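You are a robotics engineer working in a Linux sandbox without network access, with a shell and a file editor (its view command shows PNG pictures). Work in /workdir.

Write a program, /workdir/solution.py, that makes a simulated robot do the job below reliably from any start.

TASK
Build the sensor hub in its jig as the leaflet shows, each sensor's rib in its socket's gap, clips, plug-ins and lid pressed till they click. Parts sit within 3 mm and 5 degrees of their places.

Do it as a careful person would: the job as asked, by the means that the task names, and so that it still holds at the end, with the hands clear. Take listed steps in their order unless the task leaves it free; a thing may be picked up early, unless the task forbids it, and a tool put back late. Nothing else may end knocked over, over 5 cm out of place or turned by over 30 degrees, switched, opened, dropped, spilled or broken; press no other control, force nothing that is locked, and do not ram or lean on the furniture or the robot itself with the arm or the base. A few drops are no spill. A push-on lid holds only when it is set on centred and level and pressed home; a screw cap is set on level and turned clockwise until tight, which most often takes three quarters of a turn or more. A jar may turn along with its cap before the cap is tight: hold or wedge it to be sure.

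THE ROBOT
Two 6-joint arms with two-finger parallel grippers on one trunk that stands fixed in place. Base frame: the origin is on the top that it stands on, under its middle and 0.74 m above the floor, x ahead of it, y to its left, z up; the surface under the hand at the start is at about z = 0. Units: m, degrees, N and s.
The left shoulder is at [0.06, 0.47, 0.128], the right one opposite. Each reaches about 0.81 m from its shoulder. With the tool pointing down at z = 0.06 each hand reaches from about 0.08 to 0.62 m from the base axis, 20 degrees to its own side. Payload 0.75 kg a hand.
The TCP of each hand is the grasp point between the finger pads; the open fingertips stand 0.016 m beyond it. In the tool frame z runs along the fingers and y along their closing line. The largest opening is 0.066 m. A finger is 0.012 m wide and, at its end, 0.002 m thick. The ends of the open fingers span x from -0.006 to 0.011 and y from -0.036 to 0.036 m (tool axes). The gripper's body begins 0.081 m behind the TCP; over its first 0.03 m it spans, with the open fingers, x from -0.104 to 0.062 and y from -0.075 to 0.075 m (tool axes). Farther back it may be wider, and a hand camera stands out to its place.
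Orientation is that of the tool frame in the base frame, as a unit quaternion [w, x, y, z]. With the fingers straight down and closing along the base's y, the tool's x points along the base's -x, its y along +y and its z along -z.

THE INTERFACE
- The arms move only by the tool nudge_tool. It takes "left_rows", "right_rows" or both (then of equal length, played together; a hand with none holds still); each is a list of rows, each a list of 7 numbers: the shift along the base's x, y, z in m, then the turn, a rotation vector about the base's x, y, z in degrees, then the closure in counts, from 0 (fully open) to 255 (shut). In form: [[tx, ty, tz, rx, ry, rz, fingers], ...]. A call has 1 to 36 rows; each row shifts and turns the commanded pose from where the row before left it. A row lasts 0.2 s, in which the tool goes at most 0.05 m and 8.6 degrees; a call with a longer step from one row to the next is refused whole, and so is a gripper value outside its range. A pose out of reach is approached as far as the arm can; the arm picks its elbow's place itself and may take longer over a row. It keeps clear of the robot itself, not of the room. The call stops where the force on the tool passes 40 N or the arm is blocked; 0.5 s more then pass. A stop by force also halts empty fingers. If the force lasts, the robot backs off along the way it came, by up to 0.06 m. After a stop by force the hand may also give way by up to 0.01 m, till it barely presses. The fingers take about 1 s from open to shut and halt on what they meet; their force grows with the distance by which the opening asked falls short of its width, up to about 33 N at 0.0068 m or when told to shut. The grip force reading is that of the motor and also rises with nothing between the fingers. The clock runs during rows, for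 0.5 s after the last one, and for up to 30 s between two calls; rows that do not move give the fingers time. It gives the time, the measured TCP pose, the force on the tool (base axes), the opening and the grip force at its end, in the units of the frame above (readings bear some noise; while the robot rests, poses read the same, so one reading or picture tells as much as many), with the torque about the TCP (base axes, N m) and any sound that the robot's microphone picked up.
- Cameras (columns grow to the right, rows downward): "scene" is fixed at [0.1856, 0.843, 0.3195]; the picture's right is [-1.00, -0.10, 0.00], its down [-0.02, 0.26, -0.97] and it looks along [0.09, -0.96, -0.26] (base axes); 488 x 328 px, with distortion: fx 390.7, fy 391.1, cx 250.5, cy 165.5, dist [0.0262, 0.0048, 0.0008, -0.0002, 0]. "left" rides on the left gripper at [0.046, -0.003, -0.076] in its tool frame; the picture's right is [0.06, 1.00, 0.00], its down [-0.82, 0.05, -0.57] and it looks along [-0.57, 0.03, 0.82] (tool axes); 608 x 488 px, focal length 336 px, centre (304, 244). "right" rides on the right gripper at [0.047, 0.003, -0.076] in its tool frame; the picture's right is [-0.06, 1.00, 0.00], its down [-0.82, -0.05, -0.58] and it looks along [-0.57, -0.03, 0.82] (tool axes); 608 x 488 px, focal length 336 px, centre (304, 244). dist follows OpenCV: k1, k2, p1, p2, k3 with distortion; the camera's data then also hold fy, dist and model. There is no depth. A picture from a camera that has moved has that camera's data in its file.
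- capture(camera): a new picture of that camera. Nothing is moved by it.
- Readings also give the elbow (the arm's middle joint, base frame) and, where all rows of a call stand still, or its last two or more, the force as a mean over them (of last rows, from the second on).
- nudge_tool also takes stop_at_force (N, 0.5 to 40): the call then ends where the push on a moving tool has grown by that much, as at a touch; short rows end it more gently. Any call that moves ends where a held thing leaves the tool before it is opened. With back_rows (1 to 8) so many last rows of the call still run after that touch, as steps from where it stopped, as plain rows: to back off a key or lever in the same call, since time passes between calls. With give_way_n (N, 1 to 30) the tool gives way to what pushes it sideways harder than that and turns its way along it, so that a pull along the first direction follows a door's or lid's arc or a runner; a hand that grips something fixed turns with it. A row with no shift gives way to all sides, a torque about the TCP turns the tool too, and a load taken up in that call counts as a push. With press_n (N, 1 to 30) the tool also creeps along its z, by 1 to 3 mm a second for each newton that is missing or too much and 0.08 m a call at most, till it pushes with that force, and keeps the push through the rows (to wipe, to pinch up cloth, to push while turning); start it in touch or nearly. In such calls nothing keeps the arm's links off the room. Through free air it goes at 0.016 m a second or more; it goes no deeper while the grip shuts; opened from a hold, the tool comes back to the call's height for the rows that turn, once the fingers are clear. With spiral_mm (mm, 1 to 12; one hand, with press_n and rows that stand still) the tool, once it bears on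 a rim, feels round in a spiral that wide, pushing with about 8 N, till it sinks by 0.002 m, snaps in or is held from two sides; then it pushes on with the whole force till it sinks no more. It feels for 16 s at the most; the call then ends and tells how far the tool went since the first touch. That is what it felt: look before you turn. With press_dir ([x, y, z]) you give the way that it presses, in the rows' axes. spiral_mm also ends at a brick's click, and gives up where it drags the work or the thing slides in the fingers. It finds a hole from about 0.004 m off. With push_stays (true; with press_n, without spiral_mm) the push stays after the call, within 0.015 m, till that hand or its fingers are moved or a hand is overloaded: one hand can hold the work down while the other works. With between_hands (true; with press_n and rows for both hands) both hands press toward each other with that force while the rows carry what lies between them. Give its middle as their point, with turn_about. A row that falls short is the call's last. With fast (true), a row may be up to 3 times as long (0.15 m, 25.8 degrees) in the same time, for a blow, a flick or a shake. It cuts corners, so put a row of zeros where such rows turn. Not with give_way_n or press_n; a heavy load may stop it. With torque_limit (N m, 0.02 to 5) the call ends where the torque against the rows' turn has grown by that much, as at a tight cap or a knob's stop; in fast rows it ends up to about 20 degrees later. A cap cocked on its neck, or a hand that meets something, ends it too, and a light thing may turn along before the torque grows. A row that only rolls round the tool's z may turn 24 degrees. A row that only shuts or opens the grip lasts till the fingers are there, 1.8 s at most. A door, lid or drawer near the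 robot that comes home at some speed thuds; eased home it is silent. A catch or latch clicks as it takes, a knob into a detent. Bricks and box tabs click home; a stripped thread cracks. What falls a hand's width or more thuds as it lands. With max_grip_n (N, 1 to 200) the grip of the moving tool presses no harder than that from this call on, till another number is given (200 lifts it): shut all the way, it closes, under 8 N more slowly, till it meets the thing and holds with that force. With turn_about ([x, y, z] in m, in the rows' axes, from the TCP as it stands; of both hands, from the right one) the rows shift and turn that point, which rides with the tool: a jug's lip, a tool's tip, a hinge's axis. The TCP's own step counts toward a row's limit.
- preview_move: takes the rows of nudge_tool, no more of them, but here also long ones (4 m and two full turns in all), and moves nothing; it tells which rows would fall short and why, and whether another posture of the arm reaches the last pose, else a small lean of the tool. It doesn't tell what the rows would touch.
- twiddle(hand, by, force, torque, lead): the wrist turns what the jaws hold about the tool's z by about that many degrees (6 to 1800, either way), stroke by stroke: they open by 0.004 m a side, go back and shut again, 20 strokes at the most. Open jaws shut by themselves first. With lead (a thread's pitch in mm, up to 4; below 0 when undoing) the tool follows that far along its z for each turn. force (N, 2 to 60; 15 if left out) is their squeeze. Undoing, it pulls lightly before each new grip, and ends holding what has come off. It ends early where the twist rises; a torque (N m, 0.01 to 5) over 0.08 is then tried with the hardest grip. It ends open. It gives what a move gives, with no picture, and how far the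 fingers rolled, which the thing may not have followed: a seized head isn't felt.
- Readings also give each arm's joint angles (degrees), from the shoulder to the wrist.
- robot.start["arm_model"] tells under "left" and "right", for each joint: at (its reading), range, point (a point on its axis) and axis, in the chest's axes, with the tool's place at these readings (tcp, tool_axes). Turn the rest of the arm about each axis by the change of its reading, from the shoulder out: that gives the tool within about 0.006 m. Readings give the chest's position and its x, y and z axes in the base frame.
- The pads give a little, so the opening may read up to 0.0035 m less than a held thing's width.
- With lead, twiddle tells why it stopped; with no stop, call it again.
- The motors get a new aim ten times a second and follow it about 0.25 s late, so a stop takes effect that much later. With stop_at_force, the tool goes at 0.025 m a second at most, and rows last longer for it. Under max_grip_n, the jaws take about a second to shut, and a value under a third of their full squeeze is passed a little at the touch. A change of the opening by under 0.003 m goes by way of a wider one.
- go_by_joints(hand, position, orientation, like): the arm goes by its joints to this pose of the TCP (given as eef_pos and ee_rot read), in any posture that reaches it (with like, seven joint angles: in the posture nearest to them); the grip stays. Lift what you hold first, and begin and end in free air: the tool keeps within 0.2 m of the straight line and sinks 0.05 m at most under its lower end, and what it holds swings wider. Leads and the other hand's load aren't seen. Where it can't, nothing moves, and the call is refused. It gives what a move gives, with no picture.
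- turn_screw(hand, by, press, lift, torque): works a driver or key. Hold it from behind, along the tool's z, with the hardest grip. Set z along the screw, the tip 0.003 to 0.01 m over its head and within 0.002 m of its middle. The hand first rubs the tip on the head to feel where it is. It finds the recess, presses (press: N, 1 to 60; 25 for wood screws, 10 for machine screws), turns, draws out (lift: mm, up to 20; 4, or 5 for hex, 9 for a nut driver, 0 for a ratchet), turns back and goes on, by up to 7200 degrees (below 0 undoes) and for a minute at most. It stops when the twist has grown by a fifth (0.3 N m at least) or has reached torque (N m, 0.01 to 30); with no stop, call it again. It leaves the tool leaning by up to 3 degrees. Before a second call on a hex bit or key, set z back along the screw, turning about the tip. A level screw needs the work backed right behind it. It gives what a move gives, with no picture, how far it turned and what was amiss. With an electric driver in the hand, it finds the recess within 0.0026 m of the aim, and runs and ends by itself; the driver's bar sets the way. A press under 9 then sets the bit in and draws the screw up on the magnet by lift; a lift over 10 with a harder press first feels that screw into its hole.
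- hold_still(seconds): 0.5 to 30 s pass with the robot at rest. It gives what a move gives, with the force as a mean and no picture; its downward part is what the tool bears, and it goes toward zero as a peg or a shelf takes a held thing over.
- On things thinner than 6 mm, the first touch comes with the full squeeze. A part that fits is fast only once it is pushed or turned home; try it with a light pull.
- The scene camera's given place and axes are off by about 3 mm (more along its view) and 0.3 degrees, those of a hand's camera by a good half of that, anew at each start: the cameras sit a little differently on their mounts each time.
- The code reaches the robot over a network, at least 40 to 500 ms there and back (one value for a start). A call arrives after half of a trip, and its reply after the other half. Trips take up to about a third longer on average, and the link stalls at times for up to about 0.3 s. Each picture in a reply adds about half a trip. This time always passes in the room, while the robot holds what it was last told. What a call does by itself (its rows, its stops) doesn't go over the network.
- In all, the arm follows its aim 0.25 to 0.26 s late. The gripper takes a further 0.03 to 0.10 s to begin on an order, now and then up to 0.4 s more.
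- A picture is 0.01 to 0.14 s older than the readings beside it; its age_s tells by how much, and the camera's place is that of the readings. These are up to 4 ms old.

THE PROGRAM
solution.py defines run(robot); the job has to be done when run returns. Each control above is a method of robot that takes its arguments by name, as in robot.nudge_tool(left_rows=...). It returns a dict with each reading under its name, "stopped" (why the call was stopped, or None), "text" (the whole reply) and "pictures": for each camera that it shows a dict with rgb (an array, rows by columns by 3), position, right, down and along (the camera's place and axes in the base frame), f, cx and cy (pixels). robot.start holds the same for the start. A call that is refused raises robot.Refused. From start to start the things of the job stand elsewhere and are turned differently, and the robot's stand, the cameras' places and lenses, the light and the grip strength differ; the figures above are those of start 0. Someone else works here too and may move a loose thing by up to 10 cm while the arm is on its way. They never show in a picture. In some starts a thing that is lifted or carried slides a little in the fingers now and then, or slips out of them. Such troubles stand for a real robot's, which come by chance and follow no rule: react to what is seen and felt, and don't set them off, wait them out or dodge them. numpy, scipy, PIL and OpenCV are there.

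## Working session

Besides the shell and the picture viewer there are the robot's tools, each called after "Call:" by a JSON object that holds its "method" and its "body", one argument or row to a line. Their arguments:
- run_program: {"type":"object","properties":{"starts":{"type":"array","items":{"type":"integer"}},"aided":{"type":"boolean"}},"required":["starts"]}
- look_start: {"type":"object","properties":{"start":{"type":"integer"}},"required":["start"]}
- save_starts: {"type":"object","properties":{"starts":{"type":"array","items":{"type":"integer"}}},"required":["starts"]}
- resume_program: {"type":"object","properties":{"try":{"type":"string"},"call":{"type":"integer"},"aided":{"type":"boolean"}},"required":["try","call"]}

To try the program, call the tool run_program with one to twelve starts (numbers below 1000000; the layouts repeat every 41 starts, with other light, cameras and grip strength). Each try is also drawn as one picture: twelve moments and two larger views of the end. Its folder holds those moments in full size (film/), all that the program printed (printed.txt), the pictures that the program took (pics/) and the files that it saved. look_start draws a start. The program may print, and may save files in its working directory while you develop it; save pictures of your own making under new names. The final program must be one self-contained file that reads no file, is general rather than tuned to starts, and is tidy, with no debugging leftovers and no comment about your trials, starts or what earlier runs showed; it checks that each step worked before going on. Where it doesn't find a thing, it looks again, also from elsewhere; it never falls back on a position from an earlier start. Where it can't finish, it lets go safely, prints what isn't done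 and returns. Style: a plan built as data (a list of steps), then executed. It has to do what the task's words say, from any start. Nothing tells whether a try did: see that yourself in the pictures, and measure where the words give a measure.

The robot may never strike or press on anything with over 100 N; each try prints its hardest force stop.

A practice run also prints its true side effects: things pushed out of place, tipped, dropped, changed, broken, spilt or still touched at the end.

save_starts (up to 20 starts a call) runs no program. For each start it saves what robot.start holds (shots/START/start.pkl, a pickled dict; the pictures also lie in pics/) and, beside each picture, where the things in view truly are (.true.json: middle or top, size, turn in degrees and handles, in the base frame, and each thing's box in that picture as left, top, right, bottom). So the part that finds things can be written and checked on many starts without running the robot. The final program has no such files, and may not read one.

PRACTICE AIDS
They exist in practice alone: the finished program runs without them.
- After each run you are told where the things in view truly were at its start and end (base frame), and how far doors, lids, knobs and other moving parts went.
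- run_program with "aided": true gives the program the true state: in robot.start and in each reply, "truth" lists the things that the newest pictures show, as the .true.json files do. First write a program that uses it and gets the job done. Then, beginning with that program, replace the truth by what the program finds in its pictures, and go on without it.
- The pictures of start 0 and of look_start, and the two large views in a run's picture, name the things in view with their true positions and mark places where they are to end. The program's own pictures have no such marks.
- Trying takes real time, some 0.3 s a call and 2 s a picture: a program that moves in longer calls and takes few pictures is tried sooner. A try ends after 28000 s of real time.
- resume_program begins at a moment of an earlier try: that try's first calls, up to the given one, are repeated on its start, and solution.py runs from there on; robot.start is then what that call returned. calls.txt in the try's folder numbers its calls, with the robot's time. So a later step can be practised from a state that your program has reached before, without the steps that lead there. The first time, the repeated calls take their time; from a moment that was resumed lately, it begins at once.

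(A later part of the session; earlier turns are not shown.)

View /workdir/v/a.png

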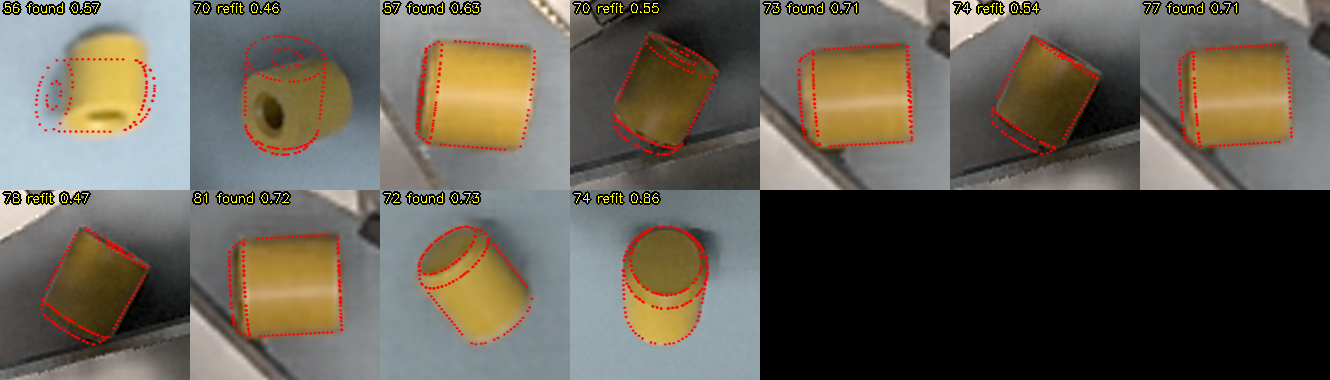

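```bash
cd /workdir && wc -l src/*.py && cat src/60_find.py
```

```text
   126 src/00_head.py
   139 src/10_solids.py
   150 src/20_models.py
   208 src/30_view.py
   273 src/40_arm.py
    37 src/50_bench.py
    88 src/55_calibrate.py
   243 src/60_find.py
   178 src/65_grasps.py
   193 src/70_cell.py
   367 src/80_skills.py
    33 src/90_plan.py
  2035 total
# ---------------------------------------------------------------------------- finding things

def grid(pitch, z, xs=BENCH_X, ys=BENCH_Y):
    return np.stack(np.meshgrid(np.arange(*xs, pitch), np.arange(*ys, pitch), z, indexing='ij'), -1)[:, :, 0]


def heights(things, points):
    """The height of the topmost surface at each point of the bench."""
    eye = np.add(WORK_MIDDLE, 100 * UP)
    rays = unit(np.reshape(points, (-1, 3)) - eye)
    return np.maximum(eye[2] + rays[:, 2] * cast_rays(things, eye, rays)[0], 0).reshape(np.shape(points)[:-1])


def middling(layers, weights):
    """The weighted median of a stack of layers."""
    rows = []
    for values, shares in zip(layers.swapaxes(0, 1), np.broadcast_to(weights, layers.shape).swapaxes(0, 1)):
        order = values.argsort(0)
        total = np.take_along_axis(shares, order, 0).cumsum(0)
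        middle = np.take_along_axis(order, (total >= total[-1] / 2).argmax(0)[None], 0)
        rows.append(np.take_along_axis(values, middle, 0)[0])
    return np.array(rows)


def colour_cast(views):
    """How the tones in one camera's views differ from those of the paints, judged by the bare bench."""
    points = grid(0.01, 0, (0.05, 0.5), (-0.45, 0.45)).reshape(1, -1, 3)
    tones = np.concatenate([sample(v.tones(2), v.project(points))[v.shows(v.project(points))] for v in views])
    return np.median(tones[tones[:, 1] < np.median(tones[:, 1])], 0) - BENCH_TONE


def from_above(views, points):
    """The tones that the views agree on at a level grid of points."""
    layers, weights = [np.broadcast_to(BENCH_TONE, points.shape)], [np.full(points.shape[:2], 0.01)]
    for view in views:
        pixels = view.project(points)
        layers.append(sample(view.tones(1.5), pixels) - np.float32(view.arm.cast))
        weights.append(view.shows(pixels) / norm(points - view.eye) ** 2)
    return middling(np.array(layers, np.float32), np.array(weights, np.float32)[..., None])


def find_large(views, name, level, count=1, scene=(), where=lambda points: True, pitch=4 * MM):
    """Finds things by matching their look from above, at the height of level, and then fitting their edges."""
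    shape = SHAPES[name]
    reach = pitch * round(shape.radius / pitch + 3)
    points = grid(pitch, level)
    bench = from_above(views, points)
    bench[cv2.dilate(heights(scene, points), np.ones((3, 3))) > 0] = BENCH_TONE
    bench = cv2.copyMakeBorder(bench, *[round(reach / pitch)] * 4, cv2.BORDER_CONSTANT, value=BENCH_TONE.tolist())
    patch = grid(pitch, level, *[(-reach, reach + pitch / 2)] * 2)
    yaws = np.arange(0, 360 / KINDS[name].turns, 6) * DEG
    likeness = []
    for yaw in yaws:
        look = cast_rays([Thing(name, frame(R=rot_z(yaw)))], 10 * UP, unit(patch.reshape(-1, 3) - 10 * UP))[1]
        look = cv2.GaussianBlur(look.reshape(patch.shape).astype(np.float32), (0, 0), 0.7)
        likeness.append(cv2.matchTemplate(bench, look, cv2.TM_CCOEFF_NORMED))
    best, fits = np.max(likeness, 0) * where(points), []
    for _ in range(count + 2):
        cell = np.unravel_index(best.argmax(), best.shape)
        best[norm(points - points[cell]) < 0.6 * shape.radius] = -1
        T = frame(points[cell] * (1, 1, 0), rot_z(yaws[np.argmax([layer[cell] for layer in likeness])]))
        chosen = best_views(views, shape, T, 8)
        flips = range(0, 360, 180 * KINDS[name].turns)
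        guesses = [turned(T, (turn + flip) * DEG) for turn in range(-12, 13, 4) for flip in flips]
        T = search(chosen, shape, guesses, shape.radius / 3, shape.radius / 24)[0][1]
        T = search(chosen, shape, [turned(T, turn * DEG) for turn in range(-3, 4)], shape.radius / 10, 3 * MM)[0][1]
        flat = fit(chosen, shape, T, spread(15, 0.5, 0.1, 5), (8, 5, 3, 2), 6, scene=scene)
        aslant = fit(chosen, shape, T, spread(15, 10, 8, 5), (16, 12, 8, 5, 3, 2), 6, scene=scene) if name in GRIPS else flat
        fits.append(aslant if aslant.score > flat.score + 0.1 else flat)
    fits.sort(key=lambda found: -found.score)
    trace(name, [round(float(f.score), 2) for f in fits])  #dev
    return [Thing(name, found.pose) for found in fits[:count] if found.score > 0.43]


def best_views(views, shape, T, count):
    worth = [view.share(shape, T) / norm(carry(T, shape.middle) - view.eye) for view in views]
    return [views[k] for k in np.argsort(worth)[::-1][:count] if worth[k] > 0]


def oddness(view, things):
    """At half size: how much each pixel differs from the level surface that it should show, and where that can be told."""
    tones = view.tones(1.0)[::2, ::2]
    size = tones.shape[:2]
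    rays = view.rays(np.stack(np.meshgrid(*(2 * np.arange(n) for n in size[::-1])), -1))
    usable = (view.clear[::2, ::2] > 0) & (rays[..., 2] < -0.5)
    _, tone, rise = cast_rays(things, view.eye, rays[usable])
    surface = np.zeros(size, np.float32)
    surface[usable] = np.where(rise > 0.95, np.round(tone[:, 0], 2), 0)
    odd, valid = np.zeros((*size, 3), np.float32), np.zeros(size, np.float32)
    scale = view.f / 2 / view.eye[2]
    window = (2 * int(0.012 * scale) + 1,) * 2
    mean = lambda image: cv2.blur(cv2.blur(image, window), window)
    for value, count in zip(*np.unique(surface[surface != 0], return_counts=True)):
        if count > (0.03 * scale) ** 2:
            weight = inside = cv2.erode((surface == value).astype(np.float32), np.ones((3, 3)))
            for _ in range(3):
                off = tones - mean(tones * weight[..., None]) / (mean(weight) + 1e-6)[..., None]
                weight = inside / (1 + (off * off).sum(2) / 0.01)
            odd += off * inside[..., None]
            valid += inside
    strength = np.minimum(norm(odd * np.float32([0.6, 1, 1])), 0.6)
    blur = lambda image: cv2.GaussianBlur(image, (0, 0), 0.003 * scale)
    return blur(strength) / np.maximum(blur(valid), 0.6), blur(valid)


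def odd_spots(views, things, least, pitch=3 * MM):
    """Places, oddest first, where the views agree that there is something besides the known things."""
    points = grid(pitch, 0)
    points[..., 2] = heights(things, points) + 6 * MM
    layers, weights = [np.zeros(points.shape[:2])], [np.full(points.shape[:2], 1.0)]
    for view in views:
        odd, valid = sample(np.dstack(oddness(view, things)), view.project(points) / 2).transpose(2, 0, 1)
        layers.append(odd)
        weights.append((valid > 0.45) / norm(points - view.eye) ** 3)
    odd = cv2.GaussianBlur(middling(np.array(layers, np.float32), np.array(weights, np.float32)), (0, 0), 1.2)
    xx, yy, xy = (cv2.Sobel(odd, -1, *order) for order in ((2, 0), (0, 2), (1, 1)))
    roundness = -(xx + yy) / 2 - np.hypot((xx - yy) / 2, xy)
    peaks = (roundness >= cv2.dilate(roundness, np.ones((7, 7)))) & (roundness > least) & (odd > 0.04)
    return points[peaks][np.argsort(-roundness[peaks])] - 6 * MM * UP


def resting(shape, R, place):
    """The pose of a shape that is turned by R and lies on the point place."""
    corners = shape.corners @ R.T
    middle = (corners.min(0) + corners.max(0)) / 2
    return frame(place - np.r_[middle[:2], corners[:, 2].min()], R)


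def rest_poses(name, place, rest, step=15):
    """The poses of a part that lies in one way at a place, however it is turned."""
    R = rot_y(rest[1] * DEG) @ rot_x(rest[0] * DEG)
    yaws = np.arange(0, 360 / (KINDS[name].turns if abs(R[2, 2]) > 0.99 else 1), step) * DEG
    return [resting(SHAPES[name], rot_z(yaw) @ R, place) for yaw in yaws]


def painted(views, place, name):
    """The area near a place that has the main colour of that kind of part, in the view that shows most."""
    paint = (TONES @ SHAPES[name].colours[0])[1:]
    points = grid(MM, 8 * MM, *[(-0.012, 0.0125)] * 2) + place
    areas = [0]
    for view in views:
        pixels = view.project(points)
        tones = np.log(sample(view.smooth, pixels)) @ TONES.T - view.arm.cast
        hue = tones[..., 1:]
        if norm(paint) > 0.2:
            like = (unit(hue) @ unit(paint) > 0.92) & (norm(hue) > 0.3 + max(0, BENCH_TONE[1:] @ unit(paint)))
        else:
            like = (norm(hue) < 0.17) & (tones[..., 0] > BENCH_TONE[0] - 0.6)
        areas.append((like & view.shows(pixels)).sum())
    return max(areas) * MM ** 2


def mark_seen(views, name, T):
    """How plainly the marked end of a part at the pose T shows its mark, and the other end none; below 0 if it is otherwise."""
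    shape, total = SHAPES[name], 0
    (marked, tone), half = MARKS[name], (shape.high - shape.low) / 2
    for view, end in itertools.product(views, (-1, 1)):
        rings = [[(k * x, k * y, end) for x, y in ((1, 0), (0, 1), (-1, 0), (0, -1))] for k in (0.2, 0.76)]
        points = carry(T, shape.middle + half * rings)
        sight = view.eye - points[0].mean(0)
        width = view.f * half[1] * end * (T[:3, 2] @ sight) / (sight @ sight)
        if width > 4 and view.shows(view.project(points)).all():
            inner, outer = np.median(np.log(sample(view.smooth, view.project(points))), 1) @ TONES.T
            total += end * marked * min(width / 10, 1) * np.clip((inner - outer) @ tone / 0.25 - 1, -1, 1)
    return total


def right_way_round(views, name, T):
    """The pose T, or that turned end for end, whichever the part's mark speaks for."""
    if name not in MARKS or mark_seen(views, name, T) > -0.15:
        return T
    shape = SHAPES[name]
    T = T @ frame(shape.middle, rot_x(np.pi)) @ frame(-shape.middle)
    return fit(views[:4], shape, T, spread(1, 0.4, 0.5, 2), (3, 2), 3).pose


def identify(views, name, place, scene, radius=12 * MM, enough=0.8):
    """The best fit of one kind of part lying somehow near a place; a score of enough ends the search."""
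    shape, fits = SHAPES[name], []
    scene = [thing for thing in scene if thing.distance(place) < 0.04]
    ground = [thing for thing in scene if thing.name == 'tray']
    for rest in KINDS[name].rests:
        starts = []
        for _, T in search(views, shape, rest_poses(name, place, rest), radius, 1.5 * MM, 50, ground):
            if len(starts) < 4 and all(angle_between(T, other) > 55 * DEG for other in starts):
                starts.append(T)
        doubt = spread(4, 1, 1 if abs(starts[0][2, 2]) > 0.99 else 6, 10)
        fits += [fit(views, shape, T, doubt, (5, 3, 2), 2.5, scene=scene) for T in starts]
        best = max(fits, key=lambda found: found.merit)
        if best.score > enough:
            break
    return best


def views_of(views, place, things, count):
    """The nearest views that have a clear sight of a place."""
    probes = place + np.array([(0, 0, 12), (9, 0, 6), (-9, 0, 6), (0, 9, 6), (0, -9, 6)]) * MM
    worth = []
    for view in views:
        shown = view.shows(view.project(probes))
        if shown.any():
            shown &= cast_rays(things, view.eye, unit(probes - view.eye))[0] > norm(probes - view.eye) - 15 * MM
        worth.append(shown.mean() ** 3 / norm(place - view.eye))
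    return [views[k] for k in np.argsort(worth)[::-1][:count] if worth[k] > 0.2]


def find_small(views, things, wanted, where, good, least=0.015, most=45):
    """As many small parts of each kind as are wanted, at most, besides the known things and at places that pass where."""
    finds = []
    for place in list(filter(where, odd_spots(views, things, least)))[:most]:
        scene = things + [thing for thing, _ in finds]
        if any(thing.distance(place + 4 * MM * UP) < 4 * MM for thing in scene if thing.name in SMALL):
            continue
        chosen = views_of(views, place, scene, 7)
        names = [name for name in SMALL if sum(t.name == name and score > 0.75 for t, score in finds) < wanted[name]]
        fits = {name: identify(chosen[:4], name, place, scene) for name in names if painted(chosen, place, name) > 25 * MM ** 2}
        if 'clip' in fits and 'spacer' in fits and norm(fits['clip'].pose[:2, 3] - fits['spacer'].pose[:2, 3]) < 8 * MM:
            del fits['spacer']
        name = max(fits, key=lambda n: fits[n].merit, default=None)
        trace('  spot', (place / MM).round(), len(chosen), {n: round(float(f.score), 2) for n, f in fits.items()})  #dev
        if name and fits[name].score > good + 0.15 * (len(chosen) < 2) and fits[name].count > 15:
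            thing = Thing(name, right_way_round(chosen, name, fits[name].pose))
            inside = carry(thing.pose, 0.7 * thing.shape.probes + 0.3 * thing.shape.middle)
            if all(other.distance(inside) > -1 * MM for other in scene):
                finds.append((thing, fits[name].score))
                trace_fit(chosen[:1], name, thing.pose, fits[name].score, 'found')  #dev
    finds.sort(key=lambda entry: -entry[1])
    return [thing for name in SMALL for thing in [t for t, _ in finds if t.name == name][:wanted[name]]]


def settled(name, T, things):
    """The pose T made exact where the part plainly lies flat on the bench or a tray; a round part has its x level."""
    shape, R = SHAPES[name], T[:3, :3]
    middle = carry(T, shape.middle)
    if KINDS[name].turns > 2 and abs(R[2, 2]) < 0.99:
        R = R @ rot_z(heading(R[2]) - np.pi / 2)
    ups = [(rot_y(b * DEG) @ rot_x(a * DEG) @ P[:3, :3])[2] for a, b in KINDS[name].rests or [(0, 0)] for P in alike(name, np.eye(4))]
    up = R @ max(ups, key=lambda v: v @ R[2])
    if up[2] > np.cos((5 if name in SMALL else 1.5) * DEG):
        R = from_rotvec(np.cross(up, UP)) @ R
    T = frame(middle - R @ shape.middle, R)
    above = carry(T, shape.corners)[:, 2].min() - heights([thing for thing in things if thing.name == 'tray'], middle)
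    return raised(T, -above) if abs(above) < 2 * MM else T
```

```bash
cd /workdir && cat src/70_cell.py
```

```text
# ---------------------------------------------------------------------------- moving about and looking round

# Outlooks: bearing from the shoulder, radius, height, turn of the camera and lean.
PARK = (0, 0.25, 0.22, 0, -10)
SURVEY = [PARK, (5, 0.40, 0.22, 0, -10), (15, 0.40, 0.22, 90, -5), (32, 0.44, 0.22, 0, -5), (35, 0.46, 0.22, 120, 0),
          (52, 0.47, 0.21, 0, 0), (72, 0.46, 0.21, 0, -5), (66, 0.46, 0.11, 0, 10), (62, 0.50, 0.11, 100, 0),
          (72, 0.50, 0.11, -100, 0), (72, 0.44, 0.21, -80, -5), (75, 0.38, 0.21, 60, -10), (60, 0.30, 0.22, 0, -15),
          (45, 0.30, 0.22, -100, -10), (55, 0.24, 0.22, 110, -10), (100, 0.20, 0.22, 0, -10), (50, 0.17, 0.22, 0, -10)]
TOURS = (0, 50)       # how much further the camera is turned, from one round of the outlooks to the next
CRUISE_HEIGHTS = (0.078, 0.1, 0.13, 0.17, 0.23)
CRUISE_ROOM = 0.02


class Cell:
    """The two arms and all that is known to be on the bench."""

    def __init__(self, robot):
        self.sounds = []
        self.arms = [Arm(robot, side, self.sounds) for side in ('left', 'right')]
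        self.things = [Thing('mast', np.eye(4))] + [Thing('foot', frame(arm.shoulder * (1, 1, 0))) for arm in self.arms]
        self.fixed = list(self.things)

    def named(self, *names):
        return [thing for thing in self.things if thing.name in names]

    def besides(self, *things):
        return [thing for thing in self.things if thing not in things]

    def other(self, arm):
        return self.arms[1 - self.arms.index(arm)]

    def route(self, arm, T):
        """Joint angles along the lowest way to the pose T that is clear of the things and of the other arm."""
        def room(q):
            points, needs = arm.body(q, arm.opening)
            between = (cdist(points, others) - needs[:, None] - others_need).min()
            return min(clearance(self.things, points, needs, 0.03), between - 0.02)

        def lowest(q):
            points, needs = arm.body(q, arm.opening)
            return (points[:, 2] - needs).min()

        others, others_need = self.other(arm).body(self.other(arm).q, self.other(arm).opening)
        A, end, ways = arm.pose, arm.joints_for(T)[0], []
        B, enough = arm.pose_at(end), min(CRUISE_ROOM, room(arm.q) - MM, room(end) - MM)
        for drawn_in, height in itertools.product((0, 0.08, 0.16), CRUISE_HEIGHTS):
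            up = arm.line(A, arm.aloft(A, max(0, height - lowest(arm.q))), 0.02)
            down = arm.line(B, arm.aloft(B, max(0, height - lowest(end))), 0.012)[::-1] + [end]
            stops = [up[-1], down[0]]
            if drawn_in:
                poses = map(arm.pose_at, stops)
                stops[1:1] = [arm.joints_for(shifted(P, drawn_in * unit((arm.shoulder - P[:3, 3]) * (1, 1, 0))))[0]
                              for P in poses]
            across = [q for a, b in zip(stops, stops[1:]) for q in arm.swing(a, b)]
            aloft = min(room(q) for a, b in zip(up[-1:] + across, across) for q in (b, (a + b) / 2))
            ways.append((min(aloft, *map(room, up + down)), up + up[-1:] + across + across[-1:] + down))
            if ways[-1][0] >= enough and aloft >= CRUISE_ROOM:
                return ways[-1][1]
        least, way = max(ways, key=lambda entry: entry[0])
        trace('tight route', least / MM, enough / MM)  #dev
        if least < min(enough, 0):
            raise Setback('there is no clear way for the arm')
        return way

    def travel(self, arm, T):
        for _ in range(2):
            way = self.route(arm, T)
            arm.glide(way, rest=2)
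            trace('  arrived', -arm.miss(arm.pose_at(way[-1])) / MM)  #dev
            if norm(arm.miss(arm.pose_at(way[-1]))) < 0.02:
                return True
        return False

    def can_look_from(self, arm, T):
        q, reached = arm.joints_for(T)
        return reached and clearance(self.things, *arm.body(q, WIDEST), 0.02) > 0.014

    def park(self, arm):
        """Takes an arm out of the other's way; tells whether it had to move."""
        return norm(arm.miss(outlook(arm, *PARK))) > 0.03 and self.travel(arm, outlook(arm, *PARK))

    def tour(self, stops):
        """Pictures by the open hands from those of these arms' poses that there is a way to."""
        views = []
        for arm, T in stops:
            self.park(self.other(arm))
            if arm.closure:
                arm.open_to(WIDEST)
            if self.can_look_from(arm, T):
                self.travel(arm, T)
                views.append(arm.look())
        return views

    def grand_tour(self, turn=0):
        return self.tour((arm, outlook(arm, *np.add(stop, (0, 0, 0, turn, 0)))) for arm in self.arms for stop in SURVEY)

    def look_round(self, place, distance=0.15):
        """Pictures of a place from three sides."""
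        arm = min(self.arms, key=lambda arm: norm(arm.shoulder - place))
        stops = []
        for spin in (-110, 0, 110):
            for lean, further in itertools.product((0, -15, 15, 30, 45), (0, 0.05)):
                R = rot_z(heading(place - arm.shoulder)) @ rot_y(-lean * DEG) @ rot_z(spin * DEG) @ DOWNWARD
                T = frame(place - R @ (-0.02, 0, distance + further), R)
                if self.can_look_from(arm, T):
                    stops.append((arm, T))
                    break
        return self.tour(stops)

    def survey(self):
        """Calibrates the arms on what they see, and finds everything."""
        for arm in self.arms:
            self.park(arm)
        views, jig = [], None
        for turn in TOURS:
            if not jig:
                views += self.grand_tour(turn)
                for arm in self.arms:
                    arm.find_fingers([view for view in views if view.arm is arm])
                jig = find_jig(self.arms, views)
        if not jig:
            raise Impasse('the jig is not to be seen')
        recalibrate(self.arms, views, [jig], (8, 4, 2, 2))
        for arm in self.arms:
            arm.cast = colour_cast([view for view in views if view.arm is arm])
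        self.things.append(jig)
        self.fixed.append(jig)
        self.seek_large(views)
        recalibrate(self.arms, views, self.things, (4, 2, 2))
        self.seek_small(views)
        if any(map(self.missing, [*GRIPS, 'tray'])):
            views += self.grand_tour(TOURS[-1])
            self.seek_large(views)
            self.seek_small(views)

    def missing(self, name):
        return KINDS[name].count - len(self.named(name))

    def seek_large(self, views):
        behind = lambda points: carry(inverse(self.named('jig')[0].pose), points)[..., 1] > 0
        for name, level in (('lid', 0.05), ('board', 0.003), ('tray', 0.007)):
            if self.missing(name):
                self.things += find_large(views, name, level, self.missing(name), self.things)
        if self.missing('leaflet'):
            self.things += find_large(views, 'leaflet', 0, 1, self.things, behind)

    def seek_small(self, views):
        """Looks for the missing small parts on the bench and the trays, and then on top of the other things."""
        def beside(place, *names):
            return all(thing.distance(place) > 4 * MM for thing in self.named(*names))

        def in_reach(place):
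            return -0.07 < place[0] < 0.74 and abs(place[1]) < 0.56 and place[2] < 0.07 and beside(place, 'mast', 'leaflet')

        def low(place):
            return place[2] < 6 * MM and beside(place, 'jig', 'board', 'lid', 'foot')

        for where, good in ((low, 0.55), (lambda place: not low(place), 0.65)):
            wanted = {name: self.missing(name) for name in SMALL}
            if any(wanted.values()):
                for part in find_small(views, self.things, wanted, lambda place: in_reach(place) and where(place), good):
                    self.things.append(Thing(part.name, settled(part.name, part.pose, self.things)))

    def refit(self, views, thing, T):
        """The fit of a thing that lies about at the pose T.  One view from above tells little of its height and tilt."""
        scene = self.besides(thing)
        guesses = [turned(T, turn * DEG, carry(T, thing.shape.middle)) for turn in (0, -6, 6)]
        starts = search(views, thing.shape, guesses[:1 if KINDS[thing.name].turns > 2 else 3], 5 * MM, MM, scene=scene)
        slant = 1 - views[0].tool[2, 2] ** 2
        doubt = spread(3, 2, 3, 5) if len(views) > 1 else spread(3, 0.4 + 3 * slant, 0.5 if T[2, 2] > 0.999 else 2, 5)
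        found = fit(views, thing.shape, starts[0][1], doubt, (6, 3, 2), 3, scene=scene)
        for start in [T] + [pose for _, pose in starts]:
            if found.score < 0.65:
                found = max(found, fit(views, thing.shape, start, doubt, (10, 6, 3, 2), 3, scene=scene), key=lambda f: f.score)
        trace_fit(views[:1], thing.name, found.pose, found.score, 'refit')  #dev
        trace('  refit', thing.name, len(views), found.score, twist_between(T, found.pose) / spread(1, 1, 1, 1))  #dev
        return found._replace(pose=right_way_round(views, thing.name, found.pose))

    def take_stock(self, views):
        """Brings the loose things up to date on what these views show."""
        for thing in self.besides(*self.fixed, *self.named('leaflet')):
            near = [view for view in views if norm(view.eye - thing.middle) < 0.35]
            if thing.name in SMALL:
                near = views_of(near, thing.middle - 6 * MM * UP, self.besides(thing), 3)
            near = [view for view in near if view.share(thing.shape, thing.pose) > 0.6][:4]
            if len(near) > 1:
                found = self.refit(near, thing, thing.pose)
                if found.score < (0.55 if thing.name in SMALL else 0.3):
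                    self.things.remove(thing)
                else:
                    thing.pose = settled(thing.name, found.pose, self.besides(thing))
        self.seek_large(views)
        self.seek_small(views)
```

```bash
cd /workdir && cat src/80_skills.py src/90_plan.py
```

```text
# ---------------------------------------------------------------------------- handling parts

ATTEMPTS = 8
PRESSES = (5, 8, 11, 14, 17, 20)                                                      # N
DITHERS = [(0, 0), (0, 0), (1, 0), (-1, 0), (0, 0.8), (0, -0.8), (2, 0), (-2, 0)]     # mm along and across the pads


def in_place(part, goal):
    """Whether a part is within the task's limits of a pose."""
    turn = tilt_of(part.pose) if KINDS[part.name].turns > 2 else min(angle_between(part.pose, T) for T in alike(part.name, goal))
    return norm(part.middle - carry(goal, part.shape.middle)) < 3 * MM and turn < 5 * DEG


class Builder(Cell):
    """Carries out the steps of the plan."""

    def __init__(self, robot):
        super().__init__(robot)
        self.troubles = Setback, robot.Refused, ValueError, cv2.error     # the last two: a fit with nothing to go on
        self.busy_at = np.array(WORK_MIDDLE)
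        self.fitted = {}          # the part that each finished step put in
        self.latched = 0          # how many catches hold, by what was heard before this step

    @property
    def clicked(self):
        """Whether the last catch heard during this step took."""
        return self.sounds[-1:] == [1]

    def loose(self, *names):
        return [part for part in self.named(*names) if part not in self.fixed]

    def candidates(self, name, goal):
        """The loose parts of a kind, or only one that is in the goal's way; if none is known, they are looked for."""
        for turn in TOURS:
            if not self.loose(name):
                self.take_stock(self.grand_tour(turn))
        if not self.loose(name):
            raise Impasse(f'no {name} is to be seen')
        return [part for part in self.loose(name) if norm((part.middle - goal[:3, 3])[:2]) < 0.025] or self.loose(name)

    def choose(self, name, goal):
        """The next move to make, the part that it moves, and whether it ends at the goal."""
        def each(planner):
            return [(planner(self.arms, name, part.pose, goal, self.besides(part), spared), part, planner is plan_move)
                    for part in parts]

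        parts, spared = self.candidates(name, goal), RIMS.get(name, 0) + FREEBOARD
        self.busy_at = parts[0].middle
        plans = each(plan_move)
        if min(cost_of(plan[0]) for plan in plans) > 9:
            plans += each(plan_detour)
        best = min(plans, key=lambda plan: cost_of(plan[0]))
        if best[0]:
            return best
        gap = lambda thing: thing.distance(self.busy_at, limit=0.07)
        for part in sorted(self.loose(*GRIPS), key=gap):
            move = gap(part) < 0.07 and plan_shift(self.arms, part, self.besides(part))
            if move:
                return move, part, False
        raise Setback(f'there is no way to grasp the {name}')

    def fetch(self, name, goal):
        """Takes hold of a part of that kind in a grasp that suits the goal; gives that move."""
        for _ in range(7):
            move, part, direct = self.choose(name, goal)
            self.busy_at = part.middle
            trace('MOVE', part.name, part.pose[:3, 3] / MM, move.arm.side, 'direct' * direct, move.cost, move.width / MM, np.round([np.arcsin(-s.tool[2, 0]) / DEG for s in move[4:]]))  #dev
            move.arm.tried.append(move.start.tool)
            if self.approach(part, move) and self.grasp(part, move, move.width - 3.5 * MM if direct else 0):
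                if direct:
                    return move
                self.set_down(move.arm, move.end.tool @ move.hold, move.width + 2 * move.end.gap)
        raise Setback(f'the {name} will not lie so that it can be fitted')

    def approach(self, part, move):
        """Looks at a part from just above it; tells whether it lies as the move was planned."""
        arm, planned = move.arm, move.start.tool @ move.hold
        if self.park(self.other(arm)) and not all(arm.allows(s.tool, move.width + 2 * s.gap) for s in (move.start, move.end)):
            return False
        T = hover(move.start.tool)
        wide = min(move.width + 0.03, WIDEST)
        roomy = clearance(self.things, *arm.body(arm.joints_for(T)[0], wide), 0.01) > 0.005
        arm.open_to(wide if roomy and arm.allows(T, wide) else move.width + 2 * move.start.gap)
        if not self.travel(arm, T):
            raise Setback(f'the hand does not get to the {part.name}')
        found = self.refit([arm.look()], part, planned)
        if found.score < 0.55:
            self.things.remove(part)
            raise Setback(f'the {part.name} is not where it was')
        shift = carry(found.pose, part.shape.middle) - part.middle
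        as_planned = norm(shift[:2]) < 4.5 * MM and angle_between(planned, found.pose) < 10 * DEG
        part.pose = found.pose if as_planned else raised(found.pose, -shift[2])
        return as_planned

    def grasp(self, part, move, thinnest):
        """Shuts the fingers on a part, and tells so.  A faceted part that they catch by its edges is let go for another try."""
        arm, T = move.arm, part.pose @ inverse(move.hold)
        arm.open_to(move.width + 2 * move.start.gap)
        above = raised(T, 0.016)
        for _ in range(3):
            arm.go(above, 0.008)
            arm.home_in(above, move.start.gap / 4)
            arm.sink(T)
            arm.bear(0)
            trace('  lowered', -arm.miss(T) / MM)  #dev
            if norm(arm.miss(T)) < 2.5 * MM and arm.miss(T)[2] < 1.5 * MM:
                break
        if norm(arm.miss(T)) > 4 * MM:
            raise Setback(f'the fingers do not get round the {part.name}')
        arm.open_to(0)
        offset = (inverse(arm.pose) @ part.pose - move.hold)[:3, 3]
        trace('  gripped', arm.opening / MM, move.width / MM, offset / MM)  #dev
        if not max(thinnest, 1.2 * MM) < arm.opening < move.width + 1.2 * MM:
            on_edges = KINDS[part.name].turns > 2 and 0 < arm.opening - move.width < 3 * MM
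            arm.open_to(move.width + 2 * move.start.gap)
            if not on_edges:
                raise Setback(f'the fingers did not close on the {part.name}')
            part.pose = part.pose @ frame(R=rot_z(7.5 * DEG))
            arm.go(hover(T), 0.008)
            return False
        arm.held = part
        arm.hold = arm.first_hold = shifted(move.hold, offset * (1, 0, 1))
        self.things.remove(part)
        return True

    def carry_to(self, arm, pose):
        arm.go(raised(arm.pose, 0.02), 0.007)
        self.busy_at = pose[:3, 3]
        if not self.travel(arm, pose @ inverse(arm.hold)):
            raise Setback(f'the {arm.held.name} cannot be brought to its place')

    def sight_held(self, arm, view):
        """Sees whether the part sits between the pads as it did, or has slid, or even turned; tells whether it was made out."""
        def settle(T, axes, across, along, pitch):
            doubt = np.array([across, 0.4, along, 0.5, pitch, 0.5]) * spread(1, 1, 1, 1)
            return fit([view], arm.held.shape, T, doubt, (4, 3, 2), 3, before, self.things, axes)

        def offset(mm):
            found = settle(shifted(before, mm * MM * tool[:, 0]), tool, 0.5, 0.03, 0.1)
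            return found, min((norm((found.pose - before)[:3, 3]) / (5 * MM)) ** 2, 0.25)

        def slid(mm):
            unclear = 1 / (norm(np.cross(plumb[:, 2], unit(carry(view.tool, PAD) - view.eye))) + 0.01)
            return settle(shifted(before, mm * MM * plumb[:, 2]), plumb, 0.03, 2, 0.1), (0.07 if mm > 0 else 0.12) * unclear

        if arm.opening < MM:
            raise Setback(f'the {arm.held.name} has left the fingers')
        before, tool = view.tool @ arm.hold, view.tool[:3, :3]
        level = unit(np.cross(UP, tool[:, 1]))
        plumb = np.c_[level, tool[:, 1], np.cross(level, tool[:, 1])]
        found, odds = offset(0)
        if found.crosswise - 4 * odds < 0.7:
            guesses = [(found, odds), *map(offset, (-3, -1.5, 1.5, 3)), *map(slid, (-5, -3, 2, 4, 6, 8))]
            found = max(guesses, key=lambda guess: guess[0].score + guess[0].crosswise - guess[1])[0]
        if found.score + found.crosswise < 0.85:
            turns = [view.tool @ frame(PAD, rot_y(turn * DEG)) @ frame(-PAD) @ arm.hold for turn in range(-60, 61, 3)]
            starts = search([view], arm.held.shape, turns, 12 * MM, MM, plane=tool.T[::2])[:4]
            swung = max((settle(T, tool, 3, 3, 30) for _, T in starts), key=lambda found: found.merit)
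            if swung.score + swung.crosswise > max(found.score + found.crosswise + 0.45, 1.15):
                found = swung
        trace('  held', found.crosswise, found.score, twist_between(arm.hold, inverse(view.tool) @ found.pose) / spread(1, 1, 1, 1))  #dev
        trace_fit([view], arm.held.name, view.tool @ arm.hold, found.crosswise, 'prior')  #dev
        trace_fit([view], arm.held.name, found.pose, found.crosswise, 'held')  #dev
        if found.crosswise > 0.45:
            arm.hold = inverse(view.tool) @ found.pose
        return max(found.crosswise, found.score) > 0.38

    def sight_anchor(self, view, anchor, *hiding):
        """Where the jig or the board is by this view, which makes up for what error the arm has left."""
        found = fit([view], anchor.shape, anchor.pose, spread(1, 0.5, 0.2, 0.5), (8, 4, 2), 4,
                    scene=self.besides(anchor) + list(hiding))
        trace('  anchor', found.score, found.count, twist_between(anchor.pose, found.pose) / spread(1, 1, 1, 1))  #dev
        trace_fit([view], anchor.name, found.pose, found.score, 'anchor')  #dev
        return found.pose if found.score > 0.4 else anchor.pose

    def let_go(self, arm, pose, opening):
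        """Opens the fingers and draws them off a part, which is left at that pose."""
        part, arm.held = arm.held, None
        part.pose = pose
        self.things.append(part)
        arm.bear(0.5)
        arm.open_to(opening)
        arm.go(raised(arm.pose, 0.035), 0.009)
        return part

    def set_down(self, arm, pose, opening):
        self.carry_to(arm, raised(pose, 0.018))
        self.sight_held(arm, arm.look())
        T = pose @ inverse(arm.hold)
        arm.home_in(raised(T, 0.01), 1.5 * MM)
        arm.sink(raised(T, 3 * MM))
        arm.lower(raised(T, -MM))
        self.let_go(arm, pose, opening)

    def line_up(self, arm, anchor, seat, above, dither):
        """Brings the held part that high over its seat, by eye; gives the tool's pose when it is home."""
        name = arm.held.name
        for _ in range(4):
            view = arm.look()
            if not self.sight_held(arm, view):
                raise Setback(f'the {name} cannot be made out between the fingers')
            slide = arm.hold @ inverse(arm.first_hold)
            if norm(carry(slide, PAD) - PAD) > 6 * MM or tilt_of(slide) > 12 * DEG:
                raise Setback(f'the {name} has slid too far in the fingers')
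            home = self.sight_anchor(view, anchor, Thing(name, view.tool @ arm.hold)) @ seat @ inverse(arm.hold)
            home = shifted(home, dither @ np.array([np.cross(UP, home[:3, 1]), home[:3, 1]]) * MM)
            over, point = raised(home, above), arm.hold[:3, 3]
            steady = norm(arm.miss(over, point)) < 6 * MM and angle_between(arm.pose, home) < 2 * DEG
            arm.home_in(over, 0.5 * MM, point)
            if steady and norm(arm.miss(over, point)[:2]) < 1.5 * MM:
                return home
        raise Setback(f'the {name} cannot be lined up')

    def press(self, arm, forces, enough):
        """Bears on the held part harder and harder till that is enough; tells whether it was."""
        for newtons in forces:
            if enough() or not arm.bear(newtons, arm.hold[:3, 3]):
                break
            trace(f'  press{newtons}', -arm.miss(self.home, arm.hold[:3, 3]) / MM)  #dev
        return enough()

    def push_in(self, arm, home, step):
        """Lowers the lined-up part and presses it no harder than it takes; tells whether it went in."""
        point = arm.hold[:3, 3]
        height = lambda: -arm.miss(home, point)[2] / MM
        self.home = home  #dev
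        report = lambda tag: trace('  ' + tag, -arm.miss(home, point) / MM, twist_between(home, arm.pose)[3:] / DEG)  #dev
        report('hover')  #dev
        if step.entry > 8:
            arm.lower(raised(home, (step.entry - 6) * MM), point)
            report('enter')  #dev
            if not self.press(arm, (2, 4), lambda: height() < step.entry - 2):
                return False
            arm.lower(raised(shifted(home, -arm.miss(home, point) * (0.5, 0.5, 0)), -MM), point)
        else:
            arm.lower(home, point)
        report('down')  #dev
        if not step.clicks:
            return self.press(arm, (2, 5), lambda: height() < 1.5) or height() < step.entry / 3
        is_home = lambda: self.clicked or height() < -3
        if not self.press(arm, PRESSES[:2], is_home) and height() < max(step.entry - 1, 3.3):
            self.press(arm, PRESSES[2:], is_home)
        return self.clicked

    def insert(self, arm, anchor, goal, step):
        """Brings the held part home; one that already stands in its place is first just pressed."""
        self.home = arm.pose  #dev
        if step.clicks and in_place(arm.held, raised(goal, MM)):
            if self.press(arm, PRESSES[:4], lambda: self.clicked):
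                return
        self.carry_to(arm, raised(goal, (step.entry + 16) * MM))
        silent = 0
        for dither in DITHERS:
            home = self.line_up(arm, anchor, inverse(anchor.pose) @ goal, (step.entry + 4) * MM, dither)
            if self.push_in(arm, home, step):
                return
            silent += -arm.miss(home)[2] < 1.5 * MM
            arm.go(raised(home, (step.entry + 9) * MM), 0.004)
            if silent > 1:
                raise Setback(f'the {step.part} goes down without a click')
        raise Setback(f'the {step.part} will not go in')

    def inspect(self, arm, anchor, part):
        """Looks whether a part that was just let go is in its seat."""
        view = arm.look()
        seat = self.sight_anchor(view, anchor) @ inverse(anchor.pose) @ part.pose
        found = fit([view], part.shape, seat, spread(1, 0.7, 1, 2), (8, 4, 2), 3, scene=self.besides(part))
        trace_fit([view], part.name, found.pose, found.score, 'placed')  #dev
        trace('PLACED', part.name, found.score, twist_between(seat, found.pose) / spread(1, 1, 1, 1))  #dev
        if found.score < 0.45 or not in_place(Thing(part.name, found.pose), seat):
            raise Setback(f'the {part.name} does not seem to sit in its place')
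        if part.name == 'board':
            part.pose = nudged(part.pose, twist_between(seat, found.pose) * (1, 1, 0, 0, 0, 1))

    def install(self, step):
        anchor, move = self.named(step.on)[0], self.fetch(step.part, self.goal_of(step))
        arm, goal = move.arm, move.end.tool @ move.hold
        self.insert(arm, anchor, goal, step)
        part = self.let_go(arm, goal, move.width + 2 * min(move.end.gap, 3.5 * MM))
        arm.open_to(move.width + 0.03)
        self.inspect(arm, anchor, part)

    def put_aside(self, arm):
        """Sets down what is held, well out of the way."""
        arm.go(raised(arm.pose, 0.02), 0.007)
        self.sight_held(arm, arm.look())
        pose = plan_landing(arm, self.things)
        if pose is None:
            raise Setback(f'there is no room to set the {arm.held.name} down')
        self.set_down(arm, pose, arm.opening + 8 * MM)

    def empty_hands(self):
        """Gets rid of what is held, and lifts the hands.  A part that has clicked home, or meets the bench early, stays there."""
        for arm in self.arms:
            if arm.held:
                arm.open_to(0)
                grounded = arm.pose[2, 3] < 0.075 and self.named('jig')[0].distance(arm.pose[:3, 3] * (1, 1, 0)) > 0.03
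                if arm.opening < MM:
                    self.busy_at, arm.held = arm.pose[:3, 3] * (1, 1, 0), None
                elif self.clicked or grounded and arm.balked:
                    self.let_go(arm, arm.pose @ arm.hold, arm.opening + 8 * MM)
                else:
                    self.put_aside(arm)
            if arm.pose[2, 3] < 0.1:
                arm.go(arm.aloft(raised(arm.pose, 0.02), 0.02), 0.008)

    def goal_of(self, step):
        return self.named(step.on)[0].pose @ frame(np.array(step.at) * MM)

    def carry_out(self, step):
        """Works at a step till a part is seen to sit in its place and, where it should, was heard to click."""
        goal = self.goal_of(step)
        seated = lambda: [part for part in self.loose(step.part) if in_place(part, goal) and (self.clicked or not step.clicks)]
        for attempt in range(ATTEMPTS):
            try:
                if attempt:
                    self.empty_hands()
                    self.take_stock(self.look_round(self.busy_at))
                if not seated():
                    self.install(step)
                if seated():
                    return self.finish(step, seated()[0])
            except self.troubles as setback:
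                print(f'Trying again: {setback}')
                trace('SETBACK', setback)  #dev
        raise Impasse(f'the {step.part} could not be fitted')

    def finish(self, step, part):
        self.fitted[step] = part
        self.fixed.append(part)
        self.latched += sum(self.sounds)
        self.sounds.clear()

    def secure(self):
        """If a catch was heard to let go, goes over the parts fitted so far, nearest first, till it has taken again."""
        steps = sorted((step for step in self.fitted if step.clicks), key=lambda s: norm(self.fitted[s].middle - self.busy_at))
        for step in steps[1:]:
            if self.latched >= len(steps):
                break
            self.fixed.remove(self.fitted.pop(step))
            goal = self.goal_of(step)
            self.take_stock(self.look_round(goal[:3, 3]))
            standing = [part for part in self.loose(step.part) if in_place(part, goal)]
            if standing and self.press_again(standing[0], goal):
                self.finish(step, standing[0])
            else:
                self.carry_out(step)
        self.latched = len(steps)

    def press_again(self, part, goal):
        """Presses a part that stands in its place, latched or not; tells whether that went smoothly."""
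        try:
            move = self.fetch(part.name, goal)
            self.press(move.arm, PRESSES[:4], lambda: self.clicked)
            self.let_go(move.arm, part.pose, move.width + 2 * move.start.gap)
            return True
        except self.troubles:
            self.empty_hands()
            return False

    def withdraw(self):
        """Lets go of whatever is held, in three goes at most, and takes the hands clear."""
        for action in [self.empty_hands] * 3 + [functools.partial(self.park, arm) for arm in self.arms]:
            try:
                action()
            except self.troubles as setback:
                print(f'While withdrawing: {setback}')
# ---------------------------------------------------------------------------- the plan

# A part, what it goes on, where (mm), how far above that it first meets its stud or socket, and whether it clicks home.
Step = namedtuple('Step', 'part on at entry clicks')
BOARD_LEVEL = FLOOR + SPACER_HEIGHT
PLAN = [
    *[Step('spacer', 'jig', (*stud, FLOOR), 24, False) for stud in STUDS],
    Step('board', 'jig', (0, 0, BOARD_LEVEL), 11, False),
    *[Step('clip', 'jig', (*stud, BOARD_LEVEL + BOARD_THICKNESS), 9.5, True) for stud in STUDS],
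    *[Step('relay', 'board', (*socket, BOARD_THICKNESS), RIMS['relay'], True) for socket in RELAY_SOCKETS],
    Step('fuse', 'board', (*FUSE_SOCKET, BOARD_THICKNESS), RIMS['fuse'], True),
    Step('block', 'board', (*BLOCK_SOCKET, BOARD_THICKNESS), RIMS['block'], True),
    *[Step('sensor', 'board', (*socket, BOARD_THICKNESS), RIMS['sensor'], True) for socket in SENSOR_SOCKETS],
    Step('lid', 'jig', (0, 0, 14), 6.4, True),
]


def run(robot):
    builder = Builder(robot)
    builder = restore(robot) or builder  #dev
    try:
        if robot.start['time_s'] > 1: builder.survey = int  #dev
        builder.survey()
        for step in PLAN:
            if step in builder.fitted: continue  #dev
            checkpoint(builder, step)  #dev
            builder.secure()
            builder.carry_out(step)
        print('The hub is built.')
    except (Impasse, *builder.troubles) as reason:
        print(f'Stopped: {reason}. Not fitted: ' + ', '.join(step.part for step in PLAN if step not in builder.fitted))
    checkpoint(builder, 'end')  #dev
    builder.withdraw()
```

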